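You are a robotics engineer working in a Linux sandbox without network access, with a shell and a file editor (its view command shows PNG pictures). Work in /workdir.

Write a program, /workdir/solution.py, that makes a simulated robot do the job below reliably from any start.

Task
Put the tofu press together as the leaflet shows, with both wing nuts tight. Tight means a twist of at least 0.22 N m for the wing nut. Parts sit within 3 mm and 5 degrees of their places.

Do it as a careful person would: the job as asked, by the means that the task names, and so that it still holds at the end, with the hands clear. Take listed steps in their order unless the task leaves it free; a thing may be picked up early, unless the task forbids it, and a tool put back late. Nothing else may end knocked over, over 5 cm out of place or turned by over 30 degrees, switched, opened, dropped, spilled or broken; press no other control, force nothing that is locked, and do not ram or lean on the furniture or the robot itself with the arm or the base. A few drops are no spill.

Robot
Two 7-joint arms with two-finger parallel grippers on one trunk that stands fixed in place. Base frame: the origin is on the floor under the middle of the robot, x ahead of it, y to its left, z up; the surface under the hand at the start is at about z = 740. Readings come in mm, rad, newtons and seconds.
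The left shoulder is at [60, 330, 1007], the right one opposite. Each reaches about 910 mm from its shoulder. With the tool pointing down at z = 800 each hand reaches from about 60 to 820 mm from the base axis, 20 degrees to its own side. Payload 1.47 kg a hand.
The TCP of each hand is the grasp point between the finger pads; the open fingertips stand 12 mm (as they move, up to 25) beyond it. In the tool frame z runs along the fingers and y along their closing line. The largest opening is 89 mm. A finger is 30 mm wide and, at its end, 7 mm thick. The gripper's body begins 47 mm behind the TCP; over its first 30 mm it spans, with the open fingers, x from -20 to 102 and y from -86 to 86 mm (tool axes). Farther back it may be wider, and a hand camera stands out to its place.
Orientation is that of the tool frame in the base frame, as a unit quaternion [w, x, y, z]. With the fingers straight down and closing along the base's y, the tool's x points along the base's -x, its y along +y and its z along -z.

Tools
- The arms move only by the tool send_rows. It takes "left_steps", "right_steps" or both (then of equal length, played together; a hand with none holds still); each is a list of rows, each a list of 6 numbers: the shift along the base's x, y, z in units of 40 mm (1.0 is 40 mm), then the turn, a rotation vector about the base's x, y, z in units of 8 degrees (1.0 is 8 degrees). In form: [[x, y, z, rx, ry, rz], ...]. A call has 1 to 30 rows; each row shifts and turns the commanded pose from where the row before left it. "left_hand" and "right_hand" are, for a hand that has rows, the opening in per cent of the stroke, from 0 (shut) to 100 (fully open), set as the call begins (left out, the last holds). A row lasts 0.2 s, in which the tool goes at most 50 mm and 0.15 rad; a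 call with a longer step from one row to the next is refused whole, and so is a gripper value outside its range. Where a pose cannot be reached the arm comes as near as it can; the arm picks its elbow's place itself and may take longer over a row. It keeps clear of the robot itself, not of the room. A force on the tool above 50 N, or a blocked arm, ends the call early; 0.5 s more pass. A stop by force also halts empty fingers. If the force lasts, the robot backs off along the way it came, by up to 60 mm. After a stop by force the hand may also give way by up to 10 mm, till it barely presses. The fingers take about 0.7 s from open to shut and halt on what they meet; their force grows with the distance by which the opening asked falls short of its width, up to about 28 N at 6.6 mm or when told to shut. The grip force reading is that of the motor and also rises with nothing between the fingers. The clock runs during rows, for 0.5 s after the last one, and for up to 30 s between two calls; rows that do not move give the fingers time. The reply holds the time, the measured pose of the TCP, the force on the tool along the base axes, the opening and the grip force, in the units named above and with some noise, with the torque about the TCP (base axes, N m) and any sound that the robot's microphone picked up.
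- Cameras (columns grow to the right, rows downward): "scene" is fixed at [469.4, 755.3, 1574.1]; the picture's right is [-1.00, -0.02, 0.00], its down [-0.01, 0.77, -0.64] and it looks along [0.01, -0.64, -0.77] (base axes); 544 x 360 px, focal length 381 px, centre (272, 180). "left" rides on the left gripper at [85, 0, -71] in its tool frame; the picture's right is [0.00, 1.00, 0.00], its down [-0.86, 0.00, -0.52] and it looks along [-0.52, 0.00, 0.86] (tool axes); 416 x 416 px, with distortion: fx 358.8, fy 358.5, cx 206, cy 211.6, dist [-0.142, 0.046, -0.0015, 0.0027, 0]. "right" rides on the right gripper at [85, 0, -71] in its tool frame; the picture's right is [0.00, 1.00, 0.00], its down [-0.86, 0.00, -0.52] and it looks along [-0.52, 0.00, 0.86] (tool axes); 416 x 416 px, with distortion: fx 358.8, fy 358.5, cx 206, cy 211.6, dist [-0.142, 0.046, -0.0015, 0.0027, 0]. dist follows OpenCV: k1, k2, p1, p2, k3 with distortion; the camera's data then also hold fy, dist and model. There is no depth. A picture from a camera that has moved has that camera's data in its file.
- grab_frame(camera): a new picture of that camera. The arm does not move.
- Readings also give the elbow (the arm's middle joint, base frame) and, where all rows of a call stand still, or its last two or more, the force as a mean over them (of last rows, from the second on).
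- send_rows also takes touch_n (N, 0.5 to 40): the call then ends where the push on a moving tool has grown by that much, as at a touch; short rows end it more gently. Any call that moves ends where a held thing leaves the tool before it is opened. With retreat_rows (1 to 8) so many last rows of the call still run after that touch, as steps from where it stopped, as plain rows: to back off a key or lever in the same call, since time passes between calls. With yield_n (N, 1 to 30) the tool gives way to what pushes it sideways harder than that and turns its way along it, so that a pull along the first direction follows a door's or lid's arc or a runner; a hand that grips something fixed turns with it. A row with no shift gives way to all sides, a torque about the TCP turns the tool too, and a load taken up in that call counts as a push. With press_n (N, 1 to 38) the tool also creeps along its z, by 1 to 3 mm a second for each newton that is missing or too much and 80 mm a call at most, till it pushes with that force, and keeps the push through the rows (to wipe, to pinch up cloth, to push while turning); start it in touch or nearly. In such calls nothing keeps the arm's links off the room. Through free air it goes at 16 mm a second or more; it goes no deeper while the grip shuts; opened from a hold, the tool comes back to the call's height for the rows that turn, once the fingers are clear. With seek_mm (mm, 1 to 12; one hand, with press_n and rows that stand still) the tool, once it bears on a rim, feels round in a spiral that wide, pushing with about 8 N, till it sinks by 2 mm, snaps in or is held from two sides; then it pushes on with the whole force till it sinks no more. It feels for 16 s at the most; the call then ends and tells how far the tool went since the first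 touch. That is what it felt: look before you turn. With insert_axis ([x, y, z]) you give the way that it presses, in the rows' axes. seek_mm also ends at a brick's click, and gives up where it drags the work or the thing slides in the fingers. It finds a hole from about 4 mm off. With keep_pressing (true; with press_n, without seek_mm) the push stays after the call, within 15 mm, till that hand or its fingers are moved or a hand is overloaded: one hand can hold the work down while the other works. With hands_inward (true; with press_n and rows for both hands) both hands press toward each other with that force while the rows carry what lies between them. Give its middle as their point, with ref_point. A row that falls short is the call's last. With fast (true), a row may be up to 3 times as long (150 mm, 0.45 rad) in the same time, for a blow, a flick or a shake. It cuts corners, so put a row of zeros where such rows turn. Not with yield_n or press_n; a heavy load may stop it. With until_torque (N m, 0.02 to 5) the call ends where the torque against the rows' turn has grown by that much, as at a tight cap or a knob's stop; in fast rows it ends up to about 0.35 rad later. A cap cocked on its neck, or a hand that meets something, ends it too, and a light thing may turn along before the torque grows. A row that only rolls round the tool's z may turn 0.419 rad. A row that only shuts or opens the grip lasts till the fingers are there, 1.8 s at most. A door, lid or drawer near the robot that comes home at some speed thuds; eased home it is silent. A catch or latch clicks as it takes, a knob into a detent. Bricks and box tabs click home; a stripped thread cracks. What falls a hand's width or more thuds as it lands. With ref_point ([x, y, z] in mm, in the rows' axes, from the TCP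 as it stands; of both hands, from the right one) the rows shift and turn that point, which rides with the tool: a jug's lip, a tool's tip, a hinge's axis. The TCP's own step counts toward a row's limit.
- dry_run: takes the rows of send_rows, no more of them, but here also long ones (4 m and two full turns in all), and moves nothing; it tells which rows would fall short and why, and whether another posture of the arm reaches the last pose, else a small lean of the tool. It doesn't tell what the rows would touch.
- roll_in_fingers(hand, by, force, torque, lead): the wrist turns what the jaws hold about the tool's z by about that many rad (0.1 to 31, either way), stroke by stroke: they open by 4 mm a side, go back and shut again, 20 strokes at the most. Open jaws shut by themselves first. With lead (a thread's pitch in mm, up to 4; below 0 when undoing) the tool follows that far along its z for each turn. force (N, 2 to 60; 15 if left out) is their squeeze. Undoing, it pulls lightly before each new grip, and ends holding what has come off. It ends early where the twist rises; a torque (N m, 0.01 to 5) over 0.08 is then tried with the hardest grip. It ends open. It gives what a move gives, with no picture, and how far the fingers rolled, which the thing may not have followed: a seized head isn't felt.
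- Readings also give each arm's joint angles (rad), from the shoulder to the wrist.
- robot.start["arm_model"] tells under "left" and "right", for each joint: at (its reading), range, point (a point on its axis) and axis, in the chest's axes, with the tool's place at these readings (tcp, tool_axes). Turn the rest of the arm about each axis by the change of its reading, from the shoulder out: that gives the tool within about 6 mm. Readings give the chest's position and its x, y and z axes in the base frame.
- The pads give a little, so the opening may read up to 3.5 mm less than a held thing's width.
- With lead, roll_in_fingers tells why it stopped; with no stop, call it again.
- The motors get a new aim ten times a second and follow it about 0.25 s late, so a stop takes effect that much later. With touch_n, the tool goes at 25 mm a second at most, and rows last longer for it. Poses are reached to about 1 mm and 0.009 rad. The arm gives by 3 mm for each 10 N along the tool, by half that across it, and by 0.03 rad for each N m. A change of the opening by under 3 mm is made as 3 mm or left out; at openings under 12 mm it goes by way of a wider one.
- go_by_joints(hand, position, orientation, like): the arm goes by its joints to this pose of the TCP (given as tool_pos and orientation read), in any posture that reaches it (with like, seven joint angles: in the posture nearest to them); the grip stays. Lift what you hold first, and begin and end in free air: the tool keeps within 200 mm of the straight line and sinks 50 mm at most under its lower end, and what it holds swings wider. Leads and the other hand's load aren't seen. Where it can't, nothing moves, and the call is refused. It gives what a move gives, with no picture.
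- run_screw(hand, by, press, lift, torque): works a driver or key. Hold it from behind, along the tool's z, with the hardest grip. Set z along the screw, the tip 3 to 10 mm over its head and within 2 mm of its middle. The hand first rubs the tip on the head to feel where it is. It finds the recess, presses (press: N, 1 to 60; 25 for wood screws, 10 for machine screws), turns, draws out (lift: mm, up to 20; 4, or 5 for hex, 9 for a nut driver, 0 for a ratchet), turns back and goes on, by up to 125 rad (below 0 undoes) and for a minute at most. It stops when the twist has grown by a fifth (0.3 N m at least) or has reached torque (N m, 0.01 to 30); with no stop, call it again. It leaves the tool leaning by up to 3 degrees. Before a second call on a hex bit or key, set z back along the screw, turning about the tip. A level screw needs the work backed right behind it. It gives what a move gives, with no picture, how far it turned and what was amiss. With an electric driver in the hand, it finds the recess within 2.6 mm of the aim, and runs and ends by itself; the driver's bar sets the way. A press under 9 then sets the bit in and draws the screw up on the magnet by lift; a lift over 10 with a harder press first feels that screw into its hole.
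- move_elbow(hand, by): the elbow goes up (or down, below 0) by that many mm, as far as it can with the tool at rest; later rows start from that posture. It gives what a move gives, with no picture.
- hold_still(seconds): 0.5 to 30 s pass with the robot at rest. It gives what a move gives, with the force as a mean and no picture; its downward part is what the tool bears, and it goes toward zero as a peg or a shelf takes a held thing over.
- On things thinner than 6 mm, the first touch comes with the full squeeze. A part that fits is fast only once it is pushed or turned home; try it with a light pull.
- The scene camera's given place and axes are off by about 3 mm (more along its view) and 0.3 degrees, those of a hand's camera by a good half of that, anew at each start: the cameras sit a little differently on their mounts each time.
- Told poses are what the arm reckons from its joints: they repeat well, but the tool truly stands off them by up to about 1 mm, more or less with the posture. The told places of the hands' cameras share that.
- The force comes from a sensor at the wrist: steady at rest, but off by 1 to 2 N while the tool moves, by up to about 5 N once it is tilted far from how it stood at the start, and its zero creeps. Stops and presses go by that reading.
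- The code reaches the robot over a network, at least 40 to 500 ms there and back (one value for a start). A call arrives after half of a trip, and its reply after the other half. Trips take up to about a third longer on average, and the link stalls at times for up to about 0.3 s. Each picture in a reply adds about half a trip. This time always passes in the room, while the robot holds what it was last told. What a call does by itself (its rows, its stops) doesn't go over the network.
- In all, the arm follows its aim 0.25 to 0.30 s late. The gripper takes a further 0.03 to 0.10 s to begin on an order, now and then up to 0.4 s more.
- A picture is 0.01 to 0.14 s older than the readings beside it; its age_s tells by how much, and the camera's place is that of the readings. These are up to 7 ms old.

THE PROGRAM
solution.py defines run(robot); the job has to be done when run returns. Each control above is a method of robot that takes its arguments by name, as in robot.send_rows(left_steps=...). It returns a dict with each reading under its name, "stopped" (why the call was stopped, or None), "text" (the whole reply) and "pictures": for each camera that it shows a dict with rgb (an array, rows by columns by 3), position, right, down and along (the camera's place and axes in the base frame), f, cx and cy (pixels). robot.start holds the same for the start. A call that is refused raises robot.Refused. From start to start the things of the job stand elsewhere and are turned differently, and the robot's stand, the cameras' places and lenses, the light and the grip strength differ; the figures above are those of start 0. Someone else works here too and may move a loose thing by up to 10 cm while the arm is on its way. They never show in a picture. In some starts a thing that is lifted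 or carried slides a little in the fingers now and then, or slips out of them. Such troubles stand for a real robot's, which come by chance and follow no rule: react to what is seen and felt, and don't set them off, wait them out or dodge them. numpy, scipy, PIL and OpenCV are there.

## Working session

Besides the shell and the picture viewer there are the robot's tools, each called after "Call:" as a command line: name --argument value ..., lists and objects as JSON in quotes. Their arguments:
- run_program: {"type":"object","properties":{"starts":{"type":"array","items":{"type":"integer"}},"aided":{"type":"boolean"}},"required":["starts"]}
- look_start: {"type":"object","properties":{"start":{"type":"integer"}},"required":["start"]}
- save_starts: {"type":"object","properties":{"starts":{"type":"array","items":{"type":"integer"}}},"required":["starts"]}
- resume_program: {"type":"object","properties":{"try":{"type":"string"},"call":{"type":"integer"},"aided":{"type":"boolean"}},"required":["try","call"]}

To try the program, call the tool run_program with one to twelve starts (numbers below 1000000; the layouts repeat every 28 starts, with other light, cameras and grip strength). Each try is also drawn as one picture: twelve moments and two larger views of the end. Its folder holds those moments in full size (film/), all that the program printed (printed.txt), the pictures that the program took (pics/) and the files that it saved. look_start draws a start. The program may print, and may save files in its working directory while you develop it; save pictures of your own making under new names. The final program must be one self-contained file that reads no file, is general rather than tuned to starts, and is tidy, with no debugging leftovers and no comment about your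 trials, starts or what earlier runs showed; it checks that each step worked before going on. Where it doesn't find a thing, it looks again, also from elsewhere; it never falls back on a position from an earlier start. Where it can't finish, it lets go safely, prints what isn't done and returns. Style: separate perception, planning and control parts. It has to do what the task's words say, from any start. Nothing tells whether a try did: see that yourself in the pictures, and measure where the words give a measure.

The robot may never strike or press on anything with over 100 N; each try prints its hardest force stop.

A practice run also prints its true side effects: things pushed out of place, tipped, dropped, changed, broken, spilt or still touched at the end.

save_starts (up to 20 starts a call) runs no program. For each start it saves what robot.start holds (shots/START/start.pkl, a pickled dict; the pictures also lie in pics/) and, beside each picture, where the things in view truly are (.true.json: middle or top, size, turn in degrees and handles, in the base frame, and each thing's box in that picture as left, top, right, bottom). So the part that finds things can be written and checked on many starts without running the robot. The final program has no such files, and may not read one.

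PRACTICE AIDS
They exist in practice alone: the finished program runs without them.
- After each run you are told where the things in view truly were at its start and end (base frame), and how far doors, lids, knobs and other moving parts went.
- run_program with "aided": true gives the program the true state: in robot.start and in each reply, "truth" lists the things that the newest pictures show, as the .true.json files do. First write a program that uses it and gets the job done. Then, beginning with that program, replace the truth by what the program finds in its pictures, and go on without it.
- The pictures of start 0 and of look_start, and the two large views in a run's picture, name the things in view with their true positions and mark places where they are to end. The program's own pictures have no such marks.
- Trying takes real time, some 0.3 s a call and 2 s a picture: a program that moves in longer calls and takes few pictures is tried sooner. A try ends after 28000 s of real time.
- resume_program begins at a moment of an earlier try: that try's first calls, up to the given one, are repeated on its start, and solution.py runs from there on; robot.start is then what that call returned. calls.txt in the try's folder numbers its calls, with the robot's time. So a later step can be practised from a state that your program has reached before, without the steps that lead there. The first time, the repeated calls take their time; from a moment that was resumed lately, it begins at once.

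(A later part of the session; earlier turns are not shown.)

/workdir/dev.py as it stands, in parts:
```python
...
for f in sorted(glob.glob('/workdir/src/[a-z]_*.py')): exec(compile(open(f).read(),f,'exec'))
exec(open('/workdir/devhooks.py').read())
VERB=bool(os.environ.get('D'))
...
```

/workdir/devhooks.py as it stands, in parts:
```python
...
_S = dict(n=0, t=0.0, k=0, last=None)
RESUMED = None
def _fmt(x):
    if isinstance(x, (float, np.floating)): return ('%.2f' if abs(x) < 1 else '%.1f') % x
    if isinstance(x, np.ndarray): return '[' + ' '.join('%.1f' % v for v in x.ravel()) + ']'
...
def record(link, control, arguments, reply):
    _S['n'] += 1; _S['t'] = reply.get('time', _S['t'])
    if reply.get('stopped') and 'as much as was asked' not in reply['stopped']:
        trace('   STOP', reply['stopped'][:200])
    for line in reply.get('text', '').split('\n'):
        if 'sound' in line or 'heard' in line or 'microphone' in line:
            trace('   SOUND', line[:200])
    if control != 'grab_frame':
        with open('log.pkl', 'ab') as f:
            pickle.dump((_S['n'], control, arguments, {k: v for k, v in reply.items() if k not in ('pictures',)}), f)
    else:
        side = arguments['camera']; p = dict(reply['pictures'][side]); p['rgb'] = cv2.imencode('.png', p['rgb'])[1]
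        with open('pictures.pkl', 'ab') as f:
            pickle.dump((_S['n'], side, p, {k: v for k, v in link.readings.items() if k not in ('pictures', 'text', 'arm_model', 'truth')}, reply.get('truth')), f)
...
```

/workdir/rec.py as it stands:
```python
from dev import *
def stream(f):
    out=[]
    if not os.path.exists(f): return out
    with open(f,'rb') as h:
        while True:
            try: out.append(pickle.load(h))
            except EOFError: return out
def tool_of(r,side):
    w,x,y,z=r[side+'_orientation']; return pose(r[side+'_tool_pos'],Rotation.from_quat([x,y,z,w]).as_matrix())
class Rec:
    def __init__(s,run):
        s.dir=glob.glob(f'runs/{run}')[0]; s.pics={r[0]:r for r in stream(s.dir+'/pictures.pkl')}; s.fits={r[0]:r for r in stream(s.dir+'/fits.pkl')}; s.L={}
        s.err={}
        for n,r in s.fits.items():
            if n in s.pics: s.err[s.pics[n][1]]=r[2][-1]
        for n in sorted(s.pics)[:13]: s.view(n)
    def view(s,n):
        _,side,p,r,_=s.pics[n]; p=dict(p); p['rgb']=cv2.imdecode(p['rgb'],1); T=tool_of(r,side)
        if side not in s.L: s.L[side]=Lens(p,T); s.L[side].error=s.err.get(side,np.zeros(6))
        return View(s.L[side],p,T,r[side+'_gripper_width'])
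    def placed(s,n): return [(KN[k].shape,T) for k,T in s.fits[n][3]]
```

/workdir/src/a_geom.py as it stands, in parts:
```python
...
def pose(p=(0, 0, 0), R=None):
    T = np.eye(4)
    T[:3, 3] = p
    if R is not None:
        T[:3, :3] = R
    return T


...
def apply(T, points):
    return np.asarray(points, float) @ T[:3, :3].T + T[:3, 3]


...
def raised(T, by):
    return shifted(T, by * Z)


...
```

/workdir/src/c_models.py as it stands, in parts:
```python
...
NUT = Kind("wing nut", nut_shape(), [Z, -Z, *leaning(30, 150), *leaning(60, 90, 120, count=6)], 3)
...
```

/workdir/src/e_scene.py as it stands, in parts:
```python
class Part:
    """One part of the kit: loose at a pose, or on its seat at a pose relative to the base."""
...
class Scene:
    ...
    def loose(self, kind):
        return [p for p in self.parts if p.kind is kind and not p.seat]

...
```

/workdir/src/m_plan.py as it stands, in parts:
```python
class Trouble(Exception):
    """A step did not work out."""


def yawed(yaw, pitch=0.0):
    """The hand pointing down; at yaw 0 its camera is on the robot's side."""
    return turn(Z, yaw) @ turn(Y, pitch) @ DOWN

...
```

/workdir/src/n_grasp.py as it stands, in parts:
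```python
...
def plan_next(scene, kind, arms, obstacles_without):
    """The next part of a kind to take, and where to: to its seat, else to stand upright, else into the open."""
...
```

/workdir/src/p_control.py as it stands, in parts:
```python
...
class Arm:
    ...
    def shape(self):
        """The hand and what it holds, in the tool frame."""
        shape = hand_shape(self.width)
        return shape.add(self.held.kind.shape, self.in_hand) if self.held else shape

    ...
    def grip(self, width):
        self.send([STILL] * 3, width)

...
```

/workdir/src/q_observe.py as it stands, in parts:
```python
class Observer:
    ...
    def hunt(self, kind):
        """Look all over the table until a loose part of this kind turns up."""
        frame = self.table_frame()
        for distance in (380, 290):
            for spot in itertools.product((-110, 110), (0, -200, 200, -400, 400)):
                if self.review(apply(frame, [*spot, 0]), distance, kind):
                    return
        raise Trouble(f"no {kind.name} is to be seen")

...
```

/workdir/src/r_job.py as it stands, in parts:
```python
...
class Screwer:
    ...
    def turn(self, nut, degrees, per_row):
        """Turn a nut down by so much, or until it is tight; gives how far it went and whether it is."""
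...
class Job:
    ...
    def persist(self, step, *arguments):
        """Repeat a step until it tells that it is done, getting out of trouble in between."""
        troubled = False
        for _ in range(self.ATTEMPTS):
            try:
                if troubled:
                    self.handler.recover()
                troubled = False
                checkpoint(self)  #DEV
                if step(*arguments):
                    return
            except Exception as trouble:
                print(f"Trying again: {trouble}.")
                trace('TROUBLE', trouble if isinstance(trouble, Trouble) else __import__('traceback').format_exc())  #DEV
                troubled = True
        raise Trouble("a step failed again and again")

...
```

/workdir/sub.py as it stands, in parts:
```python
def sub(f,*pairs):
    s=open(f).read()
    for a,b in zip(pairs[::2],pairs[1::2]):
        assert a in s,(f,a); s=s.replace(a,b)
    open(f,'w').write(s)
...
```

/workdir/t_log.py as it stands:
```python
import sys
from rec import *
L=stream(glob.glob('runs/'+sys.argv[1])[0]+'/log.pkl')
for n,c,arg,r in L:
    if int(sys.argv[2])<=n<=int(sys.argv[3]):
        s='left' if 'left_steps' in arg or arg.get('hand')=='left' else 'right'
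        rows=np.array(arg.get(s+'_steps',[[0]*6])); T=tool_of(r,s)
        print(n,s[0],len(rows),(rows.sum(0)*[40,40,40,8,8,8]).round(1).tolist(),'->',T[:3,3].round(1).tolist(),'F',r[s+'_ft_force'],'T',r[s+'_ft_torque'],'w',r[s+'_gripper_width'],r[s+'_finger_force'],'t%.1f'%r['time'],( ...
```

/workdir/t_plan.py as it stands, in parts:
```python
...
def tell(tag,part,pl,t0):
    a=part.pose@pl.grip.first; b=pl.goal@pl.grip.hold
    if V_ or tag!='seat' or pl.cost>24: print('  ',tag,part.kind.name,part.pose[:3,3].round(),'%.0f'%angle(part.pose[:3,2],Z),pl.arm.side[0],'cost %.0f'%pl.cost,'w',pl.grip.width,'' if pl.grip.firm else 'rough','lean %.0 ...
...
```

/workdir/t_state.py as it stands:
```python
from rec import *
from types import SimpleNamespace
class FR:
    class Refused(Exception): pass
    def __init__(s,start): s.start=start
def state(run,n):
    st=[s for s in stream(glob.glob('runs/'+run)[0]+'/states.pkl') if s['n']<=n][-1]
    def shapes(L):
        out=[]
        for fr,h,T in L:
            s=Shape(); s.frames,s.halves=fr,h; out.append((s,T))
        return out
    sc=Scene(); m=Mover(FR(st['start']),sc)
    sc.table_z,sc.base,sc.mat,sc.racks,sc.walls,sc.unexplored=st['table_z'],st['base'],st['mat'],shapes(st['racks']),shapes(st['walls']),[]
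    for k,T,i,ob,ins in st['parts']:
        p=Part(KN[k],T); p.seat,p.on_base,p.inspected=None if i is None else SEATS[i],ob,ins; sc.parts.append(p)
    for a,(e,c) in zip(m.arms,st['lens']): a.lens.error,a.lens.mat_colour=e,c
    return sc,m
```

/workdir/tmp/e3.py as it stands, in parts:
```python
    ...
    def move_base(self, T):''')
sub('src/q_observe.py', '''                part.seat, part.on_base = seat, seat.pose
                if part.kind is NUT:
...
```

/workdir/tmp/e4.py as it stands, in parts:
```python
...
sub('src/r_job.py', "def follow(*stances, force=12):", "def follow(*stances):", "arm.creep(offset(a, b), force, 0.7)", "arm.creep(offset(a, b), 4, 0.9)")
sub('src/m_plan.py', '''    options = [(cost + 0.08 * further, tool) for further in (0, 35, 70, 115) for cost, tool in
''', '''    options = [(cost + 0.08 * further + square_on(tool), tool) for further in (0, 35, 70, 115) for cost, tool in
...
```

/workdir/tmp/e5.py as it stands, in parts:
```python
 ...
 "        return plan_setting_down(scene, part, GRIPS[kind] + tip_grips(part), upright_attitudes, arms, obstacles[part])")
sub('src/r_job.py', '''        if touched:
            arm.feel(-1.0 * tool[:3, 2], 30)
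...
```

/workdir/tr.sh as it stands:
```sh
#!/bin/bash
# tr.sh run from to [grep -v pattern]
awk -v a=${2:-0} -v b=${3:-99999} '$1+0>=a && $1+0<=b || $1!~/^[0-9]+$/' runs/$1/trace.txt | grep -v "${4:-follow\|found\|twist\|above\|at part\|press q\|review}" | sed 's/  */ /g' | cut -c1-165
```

```bash
cd /workdir && for n in 169 187 231 435; do python t_log.py 012_start1 $((n-2)) $n | cut -c1-200; echo; done;  python t_log.py 014_start3 643 646 | cut -c1-200; grep -n "SEAT\|DOWN\|gripped\|left the tool\|held q" runs/012_start1/trace.txt | cut -c1-120 | head -70
```

```text
167 r 3 [0.0, 0.0, 0.0, 0.0, 0.0, 0.0] -> [500.4, -102.0, 810.3] F [-0.5, -0.1, 0.5] T [-0.03, -0.04, -0.04] w 9.9 27.6 t351.3  {'right_hand': 0.0}
168 r 7 [0.0, 0.0, 20.0, 0.0, 0.0, 0.0] -> [500.7, -102.3, 829.2] F [-0.7, 0.1, -0.1] T [-0.06, -0.06, -0.07] w 9.9 28.3 t353.4  {'touch_n': 20}
169 r 30 [-41.1, 120.7, 106.3, -54.8, -84.3, 165.0] -> [494.2, -82.7, 936.3] F [-0.1, -0.1, 0.5] T [-0.04, -0.02, 0.0] w 0.0 23.1 t356.1 row 10 (right hand): the held thing left the tool {}

185 l 3 [0.0, 0.0, 0.0, 0.0, 0.0, 0.0] -> [573.9, -88.0, 809.7] F [0.2, 0.3, 0.4] T [-0.01, -0.03, -0.01] w 9.9 28.5 t391.9  {'left_hand': 0.0}
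186 l 7 [0.0, 0.0, 20.0, 0.0, 0.0, 0.0] -> [573.8, -88.1, 829.3] F [0.3, 0.1, -0.1] T [0.0, 0.0, -0.03] w 9.9 27.8 t394.0  {'touch_n': 20}
187 l 30 [-84.9, 102.0, 160.5, 47.9, -81.2, -151.2] -> [573.9, -87.9, 910.5] F [-0.1, 0.5, 0.3] T [-0.03, -0.06, 0.01] w 0.0 22.0 t395.5 row 4 (left hand): the held thing left the tool;  {}

229 r 3 [0.0, 0.0, 0.0, 0.0, 0.0, 0.0] -> [511.5, -90.6, 827.1] F [-0.1, -0.1, 0.3] T [0.01, 0.0, 0.02] w 9.9 28.2 t505.1  {'right_hand': 0.0}
230 r 7 [0.0, 0.0, 20.0, 0.0, 0.0, 0.0] -> [511.5, -90.6, 846.9] F [-0.1, 0.0, -0.3] T [0.0, 0.0, 0.02] w 9.9 27.8 t507.2  {'touch_n': 20}
231 r 19 [-78.0, 318.5, 107.5, -1.9, -7.8, 63.9] -> [499.1, -38.6, 969.9] F [-0.4, -0.3, 0.4] T [0.04, -0.04, 0.03] w 0.0 22.3 t509.3 row 7 (right hand): the held thing left the tool; {}

433 r 11 [0.0, -0.1, -38.0, 0.0, 0.0, 0.0] -> [316.6, -40.7, 778.1] F [-0.4, -0.2, 0.3] T [0.02, -0.04, 0.03] w 66.0 0.1 t955.0  {'touch_n': 5}
434 r 3 [0.0, 0.0, 0.0, 0.0, 0.0, 0.0] -> [316.6, -40.7, 778.1] F [-0.1, -0.1, 0.6] T [0.02, -0.01, 0.02] w 52.1 27.4 t956.5  {'right_hand': 0.0}
435 r 7 [0.0, 0.0, 20.0, 0.0, 0.0, 0.0] -> [316.9, -41.1, 793.3] F [-0.2, 0.1, 0.0] T [-0.03, -0.01, 0.01] w 6.3 3.5 t958.1 row 5 (right hand): the held thing left the tool; {'touch_n': 20}

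643 r 5 [0.0, 0.0, 0.0, 0.0, 0.0, 60.7] -> [551.2, -178.6, 932.3] F [0.1, -0.3, 0.0] T [0.01, 0.0, -0.01] w 41.6 27.9 t1327.8  {'until_torque': 0.13}
644 r 3 [0.0, 0.0, 0.2, 0.0, 0.0, 0.0] -> [551.2, -178.6, 932.3] F [0.1, -0.3, 0.0] T [0.02, -0.01, 0.0] w 58.4 0.1 t1329.4  {'right_hand': 65.1685393258427}
645 r 11 [0.0, 0.0, 0.0, 0.0, 0.0, 180.0] -> [551.2, -178.6, 932.3] F [0.1, -0.2, 0.0] T [0.01, -0.02, 0.0] w 58.4 0.1 t1330.3  {}
646 r 3 [0.0, 0.0, 0.0, 0.0, 0.0, 0.0] -> [551.0, -178.3, 932.7] F [0.0, -0.2, -0.1] T [0.01, -0.03, 0.0] w 0.0 22.7 t1331.9 row 3 (right hand): the held thing left the tool; {'right_hand': 0.0}
16:29 drain plate SEAT left cost 9.0 [404.4 444.5 764.9] tilt 0.62 lean 0.62 0.04 w 58 skew 0 firm True to [449.7 149.1 
19:35    gripped 58.1 58 (-0.20 0.10 0.20)
20:39    held q 0.52 103 [-0.1 0.6 0.1 -0.1 -0.0 0.2] slid 0.77 [-0.2 1.2 0.4 -0.3 0.1 0.0]
22:41    held q 0.80 109 [-0.3 -0.3 -0.1 0.0 -0.1 -0.2] slid 0.81 [-0.3 -0.3 -0.1 0.1 -0.1 -0.2]
27:50 long wall SEAT left cost 0.02 [494.4 444.4 788.0] tilt 0.05 lean 0.05 0.02 w 10 skew 0 firm True to [414.1 149.0 8
30:56    gripped 9.9 10 (0.00 0.10 0.10)
31:60    held q 0.57 81 [-0.1 0.4 -0.0 0.3 -0.2 0.6] slid 0.71 [-0.4 0.6 -0.7 0.5 -0.7 0.3]
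33:62    held q 0.71 96 [0.1 0.3 0.1 0.1 -0.2 -0.1] slid 0.71 [0.1 0.3 0.3 0.1 -0.1 -0.1]
45:99 long wall SEAT left cost 0.75 [574.4 444.4 788.0] tilt 0.08 lean 0.08 0.09 w 10 skew 0 firm True to [484.0 149.0 8
48:105    gripped 9.9 10 (0.20 -0.10 0.30)
49:108    held q 0.41 79 [-0.1 0.2 0.0 0.1 0.1 0.4] slid 0.74 [-0.8 0.5 5.1 0.5 -0.9 0.4]
51:111    held q 0.69 87 [0.3 0.2 -0.0 0.1 -0.2 -0.0] slid 0.71 [-0.0 0.2 -0.4 0.2 -0.7 -0.1]
62:141 short wall SEAT left cost 1.00 [425.2 -96.3 780.3] tilt 0.03 lean 0.03 0.04 w 10 skew 0 firm True to [448.9 149.1
65:147    gripped 9.9 10 (0.00 0.10 0.50)
66:151    held q 0.45 80 [0.0 0.3 0.0 0.2 0.0 0.0] slid 0.55 [-1.6 0.2 0.2 0.4 0.0 0.0]
68:153    held q 0.72 81 [-0.4 0.1 -0.0 -0.0 -0.1 0.0] slid 0.72 [-0.5 0.1 0.1 -0.0 -0.1 0.0]
73:160 short wall SEAT right cost 13.4 [500.2 -96.3 780.3] tilt 0.21 lean 29.9 30.1 w 10 skew 0 firm True to [448.8 71.5
76:167    gripped 9.9 10 (-0.50 -0.10 0.50)
77:169    STOP stopped in row 10 (right hand): the held thing left the tool; the commanded pose is now the measured one
85:178 short wall SEAT left cost 15.0 [575.5 -96.0 780.4] tilt 0.07 lean 30.0 30.1 w 10 skew 0 firm True to [448.8 71.5 
88:185    gripped 9.9 10 (0.20 0.30 0.40)
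89:187    STOP stopped in row 4 (left hand): the held thing left the tool; the commanded pose is now the measured one
96:196 short wall SEAT left cost 15.0 [573.1 -96.1 780.1] tilt 0.17 lean 30.0 30.1 w 10 skew 0 firm True to [448.8 71.5 
99:203    gripped 9.9 10 (1.3 0.20 0.30)
100:208    held q 0.57 74 [0.3 -0.4 -0.1 -0.2 0.5 -0.1] slid 0.65 [1.1 -0.4 -1.4 -0.2 0.0 -0.0]
102:210    held q 0.56 72 [0.1 0.2 -0.1 0.1 -0.1 0.1] slid 0.71 [0.8 0.2 -1.2 0.1 -0.6 0.1]
108:221 short wall SEAT right cost 18.3 [514.2 -99.1 786.6] tilt 6.5 lean 8.5 15.1 w 10 skew 0 firm True to [448.0 227.9
111:229    gripped 9.9 10 (-0.10 -0.10 0.30)
112:231    STOP stopped in row 7 (right hand): the held thing left the tool; the commanded pose is now the measured one
143:324 short wall DOWN right cost 22.3 [492.1 -117.5 767.5] tilt 86.1 lean 8.1 0.00 w 52 skew 0 firm True to [315.2 -0.
146:331    gripped 52.1 52 (-0.40 -0.10 0.10)
150:345 short wall DOWN left cost 20.1 [316.6 0.0 759.7] tilt 90.1 lean 0.10 0.00 w 52 skew 0 firm True to [315.2 -0.9 7
153:352    gripped 52.1 52 (0.40 0.30 0.50)
158:365 short wall DOWN left cost 24.9 [313.8 -0.1 759.0] tilt 90.2 lean 0.23 0.00 w 52 skew 0 firm True to [315.2 -0.9 
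161:372    gripped 52.1 52 (0.40 0.00 0.30)
166:385 short wall DOWN right cost 25.0 [314.2 -1.4 758.9] tilt 90.2 lean 0.18 0.00 w 52 skew 0 firm True to [315.2 -0.9
169:393    gripped 52.1 52 (0.20 -0.40 2.2)
173:406 short wall DOWN left cost 25.9 [315.2 0.3 760.0] tilt 90.0 lean 0.03 0.00 w 52 skew 0 firm True to [315.2 -0.9 7
176:413    gripped 52.1 52 (0.70 0.40 2.3)
181:426 short wall DOWN right cost 27.2 [314.6 -1.2 759.0] tilt 89.9 lean 0.15 0.00 w 52 skew 0 firm True to [315.2 -0.9
184:434    gripped 52.1 52 (-0.10 -0.10 0.60)
185:435    STOP stopped in row 5 (right hand): the held thing left the tool; the commanded pose is now the measured one
190:445 short wall DOWN left cost 19.8 [316.8 -0.7 760.0] tilt 90.0 lean 0.05 0.00 w 52 skew 0 firm True to [315.2 -0.9 
197:458 short wall DOWN left cost 19.8 [331.2 -55.2 758.9] tilt 90.2 lean 0.21 0.00 w 52 skew 0 firm True to [585.1 179.
200:464    gripped 52.1 52 (0.30 0.00 -0.20)
```

```bash
cd /workdir && for r in 010_start12 014_start3 015_start3 017_start22 021_start7; do echo $r; grep -h "held q\|SEAT\|DOWN" runs/$r/trace.txt | awk '/SEAT|DOWN/{printf "\n %s %s %s:",$1,$2,$3; next}{s=$0; sub(/^[^[]*\[/,"[",s); printf " %s", s}' | cut -c1-150; echo; done; cat src/f_read.py | sed -n 120,206p
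```

```text
010_start12
 [ 0.5   0.26  0.35 -0.04 -0.28  0.18] [0.06 0.08 0.16 0.12 0.35 0.05] [-0.22  0.22 -0.32 -0.01  0.03 -0.01] [0.07 0.09 0.16 0.13 0.36 0.06] [-0.4   0

014_start3

 51 long wall: [1.1 0.4 -0.0 0.2 -0.0 0.2] slid 0.74 [1.5 0.4 -0.7 0.2 -0.5 0.2] [-0.1 0.1 0.1 -0.1 -0.2 -0.1] slid 0.78 [0.0 0.1 0.5 -0.1 0.1 -0.1] [
 116 long wall: [-0.1 0.3 0.0 0.2 0.0 0.6] slid 0.73 [0.4 0.6 3.7 0.7 1.1 0.2] [0.1 0.1 -0.2 -0.1 0.2 -0.3] slid 0.78 [0.1 0.1 -0.4 -0.1 0.2 -0.3]
 143 long wall: [1.5 0.4 0.1 0.2 -0.2 0.2] slid 0.70 [1.9 0.4 -0.2 0.2 -0.2 0.2] [0.3 0.2 -0.1 0.0 -0.2 -0.1] slid 0.69 [0.3 0.2 -0.3 0.0 -0.3 -0.1]
 170 short wall: [0.4 0.1 0.0 0.1 0.0 0.0] slid 0.57 [0.6 0.1 -0.0 0.1 -0.1 0.0] [0.2 -0.0 -0.0 0.1 -0.1 -0.0] slid 0.75 [-0.2 -0.0 0.3 0.0 -0.4 0.0]
 196 short wall: [-0.6 -0.3 -0.1 -0.1 0.0 0.0] slid 0.64 [-1.2 -0.3 0.4 -0.2 0.0 0.0] [0.0 -0.0 0.0 0.0 0.0 0.1] slid 0.67 [-0.5 -0.0 0.6 0.1 -0.0 0.1
 220 short wall: [-0.2 0.3 0.1 -0.0 -0.4 0.2] slid 0.66 [-0.3 0.3 0.2 -0.0 -0.4 0.2] [0.3 0.2 -0.0 -0.0 -0.0 -0.1] slid 0.71 [0.3 0.2 -0.0 -0.0 -0.0 -
 243 pressing lid: [-1.3 0.6 -0.1 -0.0 -0.1 0.1] slid 0.63 [-0.4 0.4 -1.3 -0.3 -2.5 0.1] [-0.2 0.1 -0.0 -0.0 0.0 0.0] slid 0.57 [0.8 0.1 -1.4 0.0 -2.4
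 265 pressing lid: [-0.9 0.6 -0.0 -0.3 -0.3 0.2] slid 0.58 [0.7 0.1 -2.0 -0.3 -4.1 0.1] [0.2 -0.0 -0.2 0.0 0.1 -0.1] slid 0.59 [0.5 -0.0 -0.6 0.0 -0.4
 287 press bar: [-0.4 0.5 -0.0 0.1 0.0 -0.0] slid 0.73 [-0.4 0.5 -0.3 0.1 -0.1 -0.0] [-0.4 0.1 -0.0 0.0 -0.2 0.1] slid 0.75 [-0.9 0.1 -0.2 0.0 -0.3 0.
 335 nylon washer: [-0.9 0.1 -0.1 -0.0 -0.0 -0.0] slid 0.53 [-3.9 0.2 3.0 0.0 -2.2 -0.1] [-0.4 0.1 -0.1 -0.0 -0.2 -0.0] slid 0.53 [-0.9 0.1 0.3 0.0 -1
 373 nylon washer: [-1.5 0.1 -0.2 0.0 0.0 -0.0] slid 0.47 [-5.2 0.2 3.2 0.0 -3.7 0.6] [0.2 0.1 0.0 -0.0 -0.0 -0.0] slid 0.58 [0.5 0.1 -0.3 -0.0 0.0 -0
 425 wing nut: [-0.6 -0.5 -0.0 -0.1 -0.0 0.2] slid 0.72 [-1.1 -0.5 1.1 -0.1 -4.2 0.3] [-0.0 -0.4 0.0 -0.1 -0.1 0.1] slid 0.70 [-1.3 -0.4 1.9 -0.0 -2.4

015_start3

 51 long wall: [1.7 0.2 0.6 0.2 -0.2 0.1] 2 [-0.3 0.1 -0.5 0.1 0.1 0.1] 2 [-0.2 0.0 -0.1 -0.1 -3.0 -0.1] 2 [0.1 0.1 -0.3 0.2 0.0 0.1] 2
 99 long wall: [2.2 0.4 0.1 0.4 0.1 0.1] 2 [-0.6 0.2 -0.2 -0.2 0.1 -0.0] 2
 129 short wall: [0.4 0.1 0.4 -0.0 -0.1 0.1] 2 [0.2 0.1 -0.3 0.1 -0.1 -0.0] 2
 163 short wall: [-0.8 -0.5 0.3 -0.1 0.3 0.0] 2 [0.2 -0.2 -0.6 0.1 -0.2 0.1] 2
 207 short wall: [-0.2 0.2 0.2 -0.2 0.2 0.0] 2 [-0.1 -0.0 -0.1 0.0 0.1 0.0] 2
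 230 pressing lid: [-1.4 0.3 -0.0 -0.0 -0.1 0.0] 2 [-0.3 0.2 0.1 0.1 -0.2 0.1] 2
 254 pressing lid: [-0.9 0.7 0.1 0.2 -0.2 0.1] 2 [0.5 -0.2 -0.0 -0.0 0.1 -0.1] 2
 277 press bar: [-0.4 0.4 0.2 -0.3 0.3 -0.0] 2 [-0.6 0.3 -0.3 -0.2 -0.1 0.1] 2
 331 nylon washer: [-1.2 0.1 -0.1 -0.0 -0.2 -0.0] 2 [0.1 0.1 -0.4 -0.0 -0.5 -0.1] 2
 355 nylon washer: [0.7 0.3 0.1 0.0 -0.3 0.0] 2 [0.1 0.2 -0.6 0.0 -0.2 0.0] 2
 396 wing nut: [-0.5 0.6 -0.5 0.1 -1.2 -0.5] 2 [0.3 0.1 -0.2 -0.1 -0.6 0.1] 2
 473 wing nut:
 498 wing nut:
 527 wing nut:
 556 wing nut:
 582 wing nut:
 611 wing nut:
 638 wing nut:
 665 wing nut:
 695 wing nut:
 720 wing nut:

017_start22

 32 drain plate: [0.9 -0.5 0.3 0.5 -0.2 0.0] 2 [-0.3 -0.2 0.2 0.1 0.2 0.1] 2
 59 long wall: [1.7 -0.0 -0.2 0.0 0.3 0.0] 2 [-0.5 -0.3 -0.1 -0.1 -0.0 0.0] 2 [0.5 -0.2 -0.5 -0.3 -0.4 0.1] 2
 138 long wall: [0.7 -0.3 0.1 -0.0 -0.0 -0.1] 2 [0.1 -0.3 -0.5 0.1 0.0 0.0] 2
 185 long wall: [-0.3 -0.7 -0.3 -0.3 0.0 -0.1] 2 [0.1 -0.1 -0.1 0.2 -0.1 0.1] 2 [0.3 0.0 0.5 0.1 -0.2 0.3] 2 [-0.4 0.0 -1.4 0.0 -1.3 0.0] 2 [0.3 -0.2 
 332 short wall: [1.5 -0.4 0.2 -0.3 -0.3 -0.2] 2 [-0.1 -0.4 -0.3 -0.1 -0.0 0.0] 2
 360 short wall: [-0.3 0.5 0.7 0.2 0.5 0.0] 2 [-0.4 0.1 -0.1 -0.1 -0.2 0.0] 2
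 399 short wall: [1.1 0.4 -0.6 0.2 0.5 0.2] 2 [-0.1 0.1 0.0 -0.1 -0.1 -0.2] 2
 424 pressing lid:
 436 pressing lid: [0.7 0.3 0.5 -0.2 -0.0 -0.1] 2 [0.1 -0.2 -0.2 0.0 -0.1 0.1] 2
 462 pressing lid: [0.9 -0.0 0.1 0.0 0.2 0.0] 2 [0.7 0.2 -0.1 -0.0 0.2 0.1] 2
 491 press bar: [0.8 -0.3 -0.5 0.3 -0.2 -0.0] 2 [-0.1 -0.3 -0.2 0.2 0.1 0.1] 2
 536 nylon washer: [-1.0 -0.1 -0.3 0.0 -0.1 0.0] 2 [0.5 -0.1 0.2 -0.0 0.2 0.0] 2
 561 nylon washer: [-0.6 0.3 0.5 0.0 -0.1 -0.1] 2 [0.5 0.3 -0.3 -0.0 0.1 0.0] 2
 601 wing nut: [-0.6 0.4 0.1 0.2 -0.0 1.3] 2 [-0.1 0.0 -0.0 0.1 -0.1 -0.1] 2
 668 wing nut:
 695 wing nut:
 700 wing nut:
 740 wing nut: [-0.2 1.0 -0.1 0.1 -1.0 -0.2] 2 [-0.0 0.1 -0.3 0.0 -0.7 0.1] 2

021_start7

 29 drain plate: [0.6 -0.9 0.5 0.2 -0.3 0.2] 2 [0.1 0.1 -0.3 0.2 -0.0 0.0] 2
 57 long wall: [1.1 -0.6 0.2 -0.2 0.2 -0.2] 2 [-0.1 0.1 -0.7 0.0 -0.1 0.1] 2
 93 long wall: [2.0 -0.5 -0.6 -0.2 0.2 0.0] 2 [0.0 -0.2 0.1 0.1 0.0 0.0] 2
 126 short wall: [0.4 -0.4 -0.1 -0.3 -0.0 -0.1] 2 [0.2 -0.1 -0.1 0.2 -0.4 0.0] 2
 156 short wall: [-0.5 0.6 1.9 0.3 -2.0 0.2] 2 [-0.3 0.1 0.2 -0.2 -0.0 -0.2] 2
 199 short wall: [1.3 -0.1 3.5 -0.0 0.0 0.0] 2 [0.4 -0.2 -0.4 0.1 0.0 0.1] 2
 226 pressing lid: [-0.2 0.1 0.4 -0.2 0.4 -0.1] 2 [0.2 -0.1 -0.4 -0.0 -0.0 -0.0] 2
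 250 pressing lid: [1.0 0.2 -0.6 -0.1 0.2 -0.1] 2 [0.3 0.3 -0.3 -0.0 -0.0 0.1] 2
 276 press bar: [-0.1 0.2 -0.1 -0.2 0.0 -0.1] 2 [0.1 0.2 -0.3 -0.1 0.1 0.0] 2
 318 nylon washer:
 348 nylon washer: [-0.9 -0.1 0.5 -0.0 -0.3 -0.0] 2 [-0.1 -0.2 0.1 0.0 -0.5 -0.0] 2

def calibrate(scene, views):
    """Find how a camera sits on its tool, and the base's place, from views of things at rest."""
    base = Fit(BASE.shape, scene.base, doubt((5, 5, 3), (0.05, 0.05, 2)))
    large = [p for p in scene.parts if not p.kind.small]
    adjust([base] + [Fit(p.kind.shape, p.pose, doubt(3, 2)) for p in large], views,
           scene.things([BASE] + large), (8, 6, 4, 3, 2, 1.5), calibrate=True)
    for view in views:
        view.place()
    return base


def press_fits(scene, start, apart=None):
    """Beliefs in the base near a start and in all that sits on it, but for one part."""
    base = Fit(BASE.shape, level_pose(start, scene.table_z + BASE_TOP), doubt((3, 3, 0.7), (0.15, 0.15, 1)))
    return [base] + [Fit(part.kind.shape, base.guess @ part.on_base, doubt(0.5, 0.4), carrier=base)
                     for part in scene.seated() if part is not apart]


def fit_press(scene, views, start, held, apart):
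    """How well the press fits near a start, and where."""
    fits, known = press_fits(scene, start, apart), scene.things([BASE, *set(scene.seated()) - {apart}])
    base = adjust(fits, views, known + list(held), (9, 6, 4, 2.5, 1.5), anchored(views))
    return sum(fit.quality * fit.count for fit in fits) / (10 + sum(fit.count for fit in fits)), base.pose


def read_press(scene, views, held=(), apart=None, starts=None):
    """Find the press near where it was, or near one of some starts; tells whether the views bear it out."""
    quality, found = fit_press(scene, views, scene.base, held, apart)
    if quality < 0.55:
        starts = starts or [nudged(found, np.r_[x, y, 0, 0, 0, np.radians(yaw)])
                            for x, y, yaw in itertools.product((0, 6, -6), (0, 6, -6), (0, 2.5, -2.5))]
        better = max((fit_press(scene, views, start, held, apart) for start in starts), key=lambda fit: fit[0])
        quality, found = better if better[0] > quality + 0.06 else (quality, found)
    trace('   press q', quality, offset(scene.base, found) * RD)  #DEV
    if quality > 0.4:
        scene.move_base(found)
    return quality > 0.4


def read_grasp(scene, views, kind, expected):
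    """Fit a held part, which may have slid in the fingers, with the press that ties a second view to the holder's."""
    R, pads = views[0].tool[:3, :3], apply(views[0].tool, 12 * Z)
    play = 1.5 if len(views) > 1 else 0.5
    belief = doubt((play, 0.3, play), (0.4, play, 3 * play if kind.small else 0.5), R)

    def fitted(start):
        fits = [Fit(kind.shape, start, belief)] + press_fits(scene, scene.base)
        adjust(fits, views, scene.things([BASE, *scene.seated()]), (7, 4, 2.5, 1.5), anchored(views))
        return fits[:2]

    held, base = fitted(expected)
    trace('   held q', held.quality, held.count, offset(inv(views[0].tool) @ expected, inv(views[0].tool) @ held.pose) * RD, len(views))  #DEV
    if held.quality < (0.5 if len(views) > 1 else 0.3):
        loose, known = doubt((5, 0.3, 5), (0.4, 6, 10 if kind.small else 0.5), R), scene.things()
        starts = [pose(pads + R @ [aside, 0, 0] - down * Z, turn(R[:, 1], tip)) @ pose(-pads) @ expected
                  for aside, down, tip in itertools.product((0, 6, -6), range(0, 8 if kind.small else 29, 7),
                                                            (0, 6, -6, 13, -13, 20, -20, 30, -30))]
        best = max((adjust([Fit(kind.shape, T, loose)], views, known, (10, 5, 2.5), anchored(views, 0.1)) for T in starts),
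                   key=lambda fit: fit.quality * min(fit.count, held.count))
        slid = fitted(best.pose)
        trace('   slid q', slid[0].quality, slid[0].count, offset(inv(views[0].tool) @ expected, inv(views[0].tool) @ slid[0].pose) * RD)  #DEV
        held, base = slid if slid[0].quality > held.quality + 0.08 else (held, base)
    return held, base


def read_seated(scene, part, views):
    """Fit a part that was put on the press: a nut may be turned otherwise, another part may be hung up."""
    kind, known = part.kind, scene.things([BASE, part, *scene.seated()])
    if kind is NUT:
        starts = [part.pose @ pose(R=turn(Z, yaw)) for yaw in (0, 20, -20, 45, -45, 75, -75)]
    else:
        starts = [raised(part.pose, up) @ pose(R=expm(tip / kind.radius * Y))
                  for up, tip in ((0, 0), (4, 0), (4, 4), (4, -4))]
    belief = doubt((1.5, 1.5, 1), (1.2, 1.2, 10 if kind is NUT else 2))
    fits = [adjust([Fit(kind.shape, start, belief)] + press_fits(scene, scene.base, part), views, known,
                   slack=anchored(views)) for start in starts]
    return max(fits, key=lambda fit: fit.quality + 0.04 * (fit is fits[0]))


def sits_well(scene, kind, seat, T):
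    """Whether a part at T is on its seat; a nut may still be anywhere along its rod."""
    place = scene.base @ seat.pose
    if kind is NUT:
        return np.linalg.norm(T[:2, 3] - place[:2, 3]) < 2.5 and T[2, 3] - place[2, 3] < 11 and angle(T[:3, 2], Z) < 8
    T = kind.nearest(T, place)
    distance, spin = gap(T, place)
    return distance < 2.7 and spin < 4.5 and np.abs(apply(T - place, kind.corners)[:, 2]).max() < 3
```

```bash
cd /workdir && python - <<'EOF'
from sub import *
sub('src/m_plan.py','''    """A step did not work out."""
''','''    """A step did not work out."""


class Impasse(Trouble):
    """Trying again would be of no use."""
''')
sub('src/q_observe.py','''raise Trouble(f"no {kind.name} is to be seen")''','''raise Impasse(f"no {kind.name} is to be seen")''')
sub('src/r_job.py','''            except Exception as trouble:
                print(f"Trying again: {trouble}.")''','''            except Impasse:
                raise
            except Exception as trouble:
                print(f"Trying again: {trouble}.")''')
sub('devhooks.py',"""    _S['n'] += 1; _S['t'] = reply.get('time', _S['t'])
""","""    _S['n'] += 1; _S['t'] = reply.get('time', _S['t'])
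    if _S['t'] > LIMIT: raise KeyboardInterrupt('dev time limit')
""","RESUMED = None\n","RESUMED = None\nLIMIT = 2900\n")
EOF
cat > tmp/d2.py <<'EOF'
from t_state import *
from t_plan import tell
import t_plan; t_plan.V_=1
for name,R in (('A',turn(X,90)@turn(Z,16.4)),('B',turn(X,117)),('C',turn(X,180))):
  for xy,yaw in (((480,250),0),((480,250),90),((480,250),200),((560,-330),140),((400,-300),270)):
    sc,m=state('021_start7',370)
    for p in sc.loose(NUT): sc.parts.remove(p)
    T=pose([*xy,0],turn(Z,yaw)@R); T=raised(T,sc.mat[2,3]-apply(T,NUT.shape.edge)[:,2].min())
    part=Part(NUT,T); sc.parts.append(part); t0=time.time()
    try: pl,_=plan_next(sc,NUT,m.arms,m.obstacles_without); print(name,pl.grip.grounded,end=''); tell('seat' if pl.seat else 'down',part,pl,t0)
    except Trouble as e: print(name,e)
EOF
PYTHONPATH=$PYTHONPATH:/workdir python tmp/d2.py; cat tmp/s2.txt | cut -c1-150; ./tr.sh 017_start22 660 745 "found\|above\|press q\|review\|twist\|push"
```

```text
A True   down wing nut [480. 250. 761.] 90 r cost 53 w 41  lean 30 36 skew 0 goal [561. 249. 767.] 24 rise 40 0.6s
A True   down wing nut [480. 250. 761.] 90 l cost 55 w 41  lean 35 31 skew 0 goal [561. 249. 766.] 24 rise 40 0.8s
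A True   down wing nut [480. 250. 761.] 90 l cost 52 w 41  lean 25 41 skew 0 goal [561. 249. 769.] 24 rise 40 0.9s
A True   down wing nut [ 560. -330.  761.] 90 r cost 57 w 41  lean 25 41 skew 0 goal [561. 249. 768.] 24 rise 40 0.6s
A True   down wing nut [ 400. -300.  761.] 90 l cost 56 w 41  lean 25 41 skew 0 goal [561. 249. 769.] 24 rise 40 0.7s
B False   down wing nut [480. 250. 760.] 117 l cost 40 w 42  lean 3 30 skew 0 goal [561. 249. 760.] 90 rise 40 2.3s
B False   down wing nut [480. 250. 760.] 117 l cost 41 w 40.0 rough lean 0 0 skew 0 goal [561. 249. 759.] 117 rise 40 2.0s
B False   down wing nut [480. 250. 760.] 117 l cost 40 w 42  lean 3 30 skew 0 goal [561. 249. 760.] 90 rise 40 2.2s
B False   down wing nut [ 560. -330.  760.] 117 r cost 47 w 42  lean 3 30 skew 0 goal [561. 249. 761.] 90 rise 40 2.1s
B False   down wing nut [ 400. -300.  760.] 117 r cost 51 w 42  lean 3 30 skew 0 goal [561. 249. 760.] 90 rise 40 2.3s
C False   down wing nut [480. 250. 764.] 180 l cost 23 w 15.5  lean 0 0 skew 0 goal [561. 249. 763.] 180 rise 40 2.2s
C False   down wing nut [480. 250. 764.] 180 l cost 23 w 15.5  lean 0 0 skew 0 goal [561. 249. 763.] 180 rise 40 2.3s
C False   down wing nut [480. 250. 764.] 180 l cost 23 w 15.5  lean 0 0 skew 0 goal [561. 249. 763.] 180 rise 40 2.4s
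C False   down wing nut [ 560. -330.  764.] 180 r cost 36 w 15.5  lean 0 0 skew 0 goal [411. 250. 763.] 180 rise 40 2.3s
C False   down wing nut [ 400. -300.  764.] 180 l cost 33 w 15.5  lean 15 15 skew 0 goal [561. 249. 763.] 180 rise 40 2.4s
0 [98. 83.  9.]   down wing nut [418.  48. 762.] 135 l cost 66 w 42.0 rough lean 0 0 skew 0 goal [561. 249. 762.] 135 rise 40 1.9s
1 [118.  79.  16.]   down wing nut [422.  68. 769.] 84 l cost 71 w 24.0 rough lean 20 20 skew 0 goal [561. 249. 769.] 84 rise 40 2.1s
2 [-318.  -93.    8.]   down wing nut [ 593. -369.  760.] 90 r cost 57 w 41  lean 30 36 skew 0 goal [561. 249. 767.] 24 rise 40 0.7s
3 [-178.  -45.    8.]   down wing nut [ 545. -228.  760.] 90 r cost 49 w 22  lean 9 0 skew 0 goal [411. 250. 760.] 90 rise 40 1.8s
4 [70. 83. 11.]   down wing nut [418.  19. 764.] 0 l cost 61 w 42.0 rough lean 0 0 skew 0 goal [561. 249. 764.] 0 rise 40 2.0s
5 [223. -79.   8.]   down wing nut [580. 172. 760.] 90 l cost 55 w 41  lean 35 31 skew 0 goal [561. 249. 766.] 24 rise 40 0.6s
6 [259.  70.  11.]   seat wing nut [432. 209. 764.] 1 l cost 23 w 15.5  lean 1 0 skew 0 goal [501.  74. 894.] 0 rise 54 0.1s
7 [231. -95.   8.]   down wing nut [596. 180. 761.] 89 l cost 42 w 22  lean 3 15 skew 0 goal [561. 249. 761.] 90 rise 40 2.1s
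8 [176. -17.   8.]   down wing nut [518. 126. 760.] 90 l cost 55 w 22  lean 21 30 skew 0 goal [561. 249. 762.] 90 rise 40 1.9s
9 [198. -77.  11.]   seat wing nut [578. 147. 764.] 0 l cost 6 w 15.5  lean 0 0 skew 0 goal [501.  74. 894.] 0 rise 54 0.1s
10 [ 222. -158.    4.]   down wing nut [659. 171. 757.] 147 l cost 44 w 20.0 rough lean 0 0 skew 0 goal [561. 249. 771.] 147 rise 40 1.9s
11 [215. -30.  11.]   down wing nut [531. 164. 764.] 180 l cost 30 w 42  lean 0 0 skew 0 goal [561. 249. 764.] 180 rise 40 2.2s
12 [-76.  81.  13.]   down wing nut [ 420. -126.  766.] 52 l cost 51 w 36.0 rough lean 0 0 skew 0 goal [561. 249. 766.] 52 rise 40 2.0s
13 [218. -19.   8.]   down wing nut [520. 168. 760.] 90 r cost 58 w 41  lean 40 26 skew 0 goal [561. 249. 766.] 24 rise 40 0.6s
14 [-216.   22.   11.]   down wing nut [ 478. -267.  764.] 0 r cost 33 w 42  lean 0 0 skew 0 goal [411. 250. 764.] 0 rise 40 0.8s
15 [ 351. -107.    9.]   down wing nut [608. 301. 762.] 90 l cost 39 w 34.0 rough lean 0 0 skew 0 goal [561. 249. 762.] 90 rise 40 1.9s
16 [31. 86.  8.]   down wing nut [415. -19. 760.] 90 r cost 80 w 42  lean 9 66 skew 0 goal [561. 249. 766.] 24 rise 40 0.6s
17 [366. -65.   8.]   down wing nut [567. 316. 760.] 90 l cost 57 w 41  lean 25 41 skew 0 goal [561. 249. 769.] 24 rise 40 0.6s
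18 [ 221. -152.    8.]   down wing nut [653. 171. 761.] 86 l cost 50 w 41  lean 25 37 skew 0 goal [561. 249. 768.] 24 rise 40 0.7s
19 [207. -60.   8.]   down wing nut [561. 156. 760.] 90 l cost 69 w 42  lean 9 66 skew 0 goal [561. 249. 766.] 24 rise 40 0.7s
20 [ 242. -114.    8.]   down wing nut [616. 191. 760.] 90 l cost 61 w 41  lean 25 41 skew 0 goal [561. 249. 768.] 24 rise 40 0.9s
21 [-170.  -33.    8.]   down wing nut [ 533. -220.  760.] 90 r cost 62 w 41  lean 40 26 skew 0 goal [561. 249. 766.] 24 rise 40 0.5s
22 [-164.  -52.    8.]   down wing nut [ 552. -215.  760.] 90 r cost 63 w 40.0 rough lean 0 0 skew 0 goal [411. 250. 760.] 90 rise 40 1.7s
23 [-277.   17.   11.]   down wing nut [ 483. -327.  764.] 117 r cost 58 w 26.0 rough lean 0 0 skew 0 goal [411. 250. 764.] 117 rise 40 2.0s
24 [200. -53.  11.]   down wing nut [554. 149. 764.] 0 l cost 20 w 42  lean 10 10 skew 0 goal [561. 249. 764.] 0 rise 40 0.9s
662 stroke 180 False 0 False (-2.0 -3.1 0.10) 0.02 42.1
666 stroke 129.5 False 0 False (0.00 -2.5 0.50) 0.02 42.1
668 wing nut DOWN left cost 47.9 [401.0 -90.1 761.5] tilt 90.2 lean 45.0 29.2 w 41 skew 0 firm True to [611.1 299.7 766.4] 16.0
672 confirm [0.4 -0.5 -0.2 0.2 -0.1 -1.5] q 0.77 p 0.45 n 196
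675 at part [0.0 -0.2 -0.3 0.1 0.0 -0.3] False
682 gripped 13.7 41 (0.10 -2.4 3.9)
682 TROUBLE the fingers closed to 14 mm on the wing nut
695 inspect wing nut [414.9 -92.1 761.0] ((87 0.16 -0.35) (90 0.64 0.56) (90 0.75 0.57) (68 0.35 0.27))
695 wing nut DOWN right cost 59.3 [414.9 -92.1 761.0] tilt 89.9 lean 25.0 40.9 w 41 skew 0 firm True to [446.1 299.8 769.8] 24.0
698 TROUBLE the right hand was stopped 4 mm and 13 degrees from its aim
700 wing nut DOWN right cost 62.2 [414.9 -92.1 761.0] tilt 89.9 lean 25.0 40.9 w 41 skew 0 firm True to [446.1 299.8 770.1] 24.0
702 confirm [-0.7 1.0 0.5 3.3 0.7 -1.3] q 0.64 p 0.36 n 178
705 at part [-0.2 -0.1 -0.3 -0.3 0.1 0.2] False
714 gripped 41.3 41 (0.50 0.30 1.9)
716 TROUBLE the right hand was stopped 109 mm and 36 degrees from its aim
732 guess wing nut [445.0 -241.0 765.0] q 0.82 p 0.82 n 598
740 inspect wing nut [445.0 -240.9 764.7] ((0 0.80 0.87) (0 0.80 0.87) (0 0.80 0.87) (0 0.80 0.87))
740 wing nut SEAT left cost 12.5 [445.0 -240.9 764.7] tilt 0.09 lean 0.09 0.08 w 15.5 skew 0 firm True to [550.7 125.5 894.8] 0.08
745 confirm [0.5 -0.8 0.1 0.1 0.1 -0.1] q 0.77 p 0.63 n 164
```

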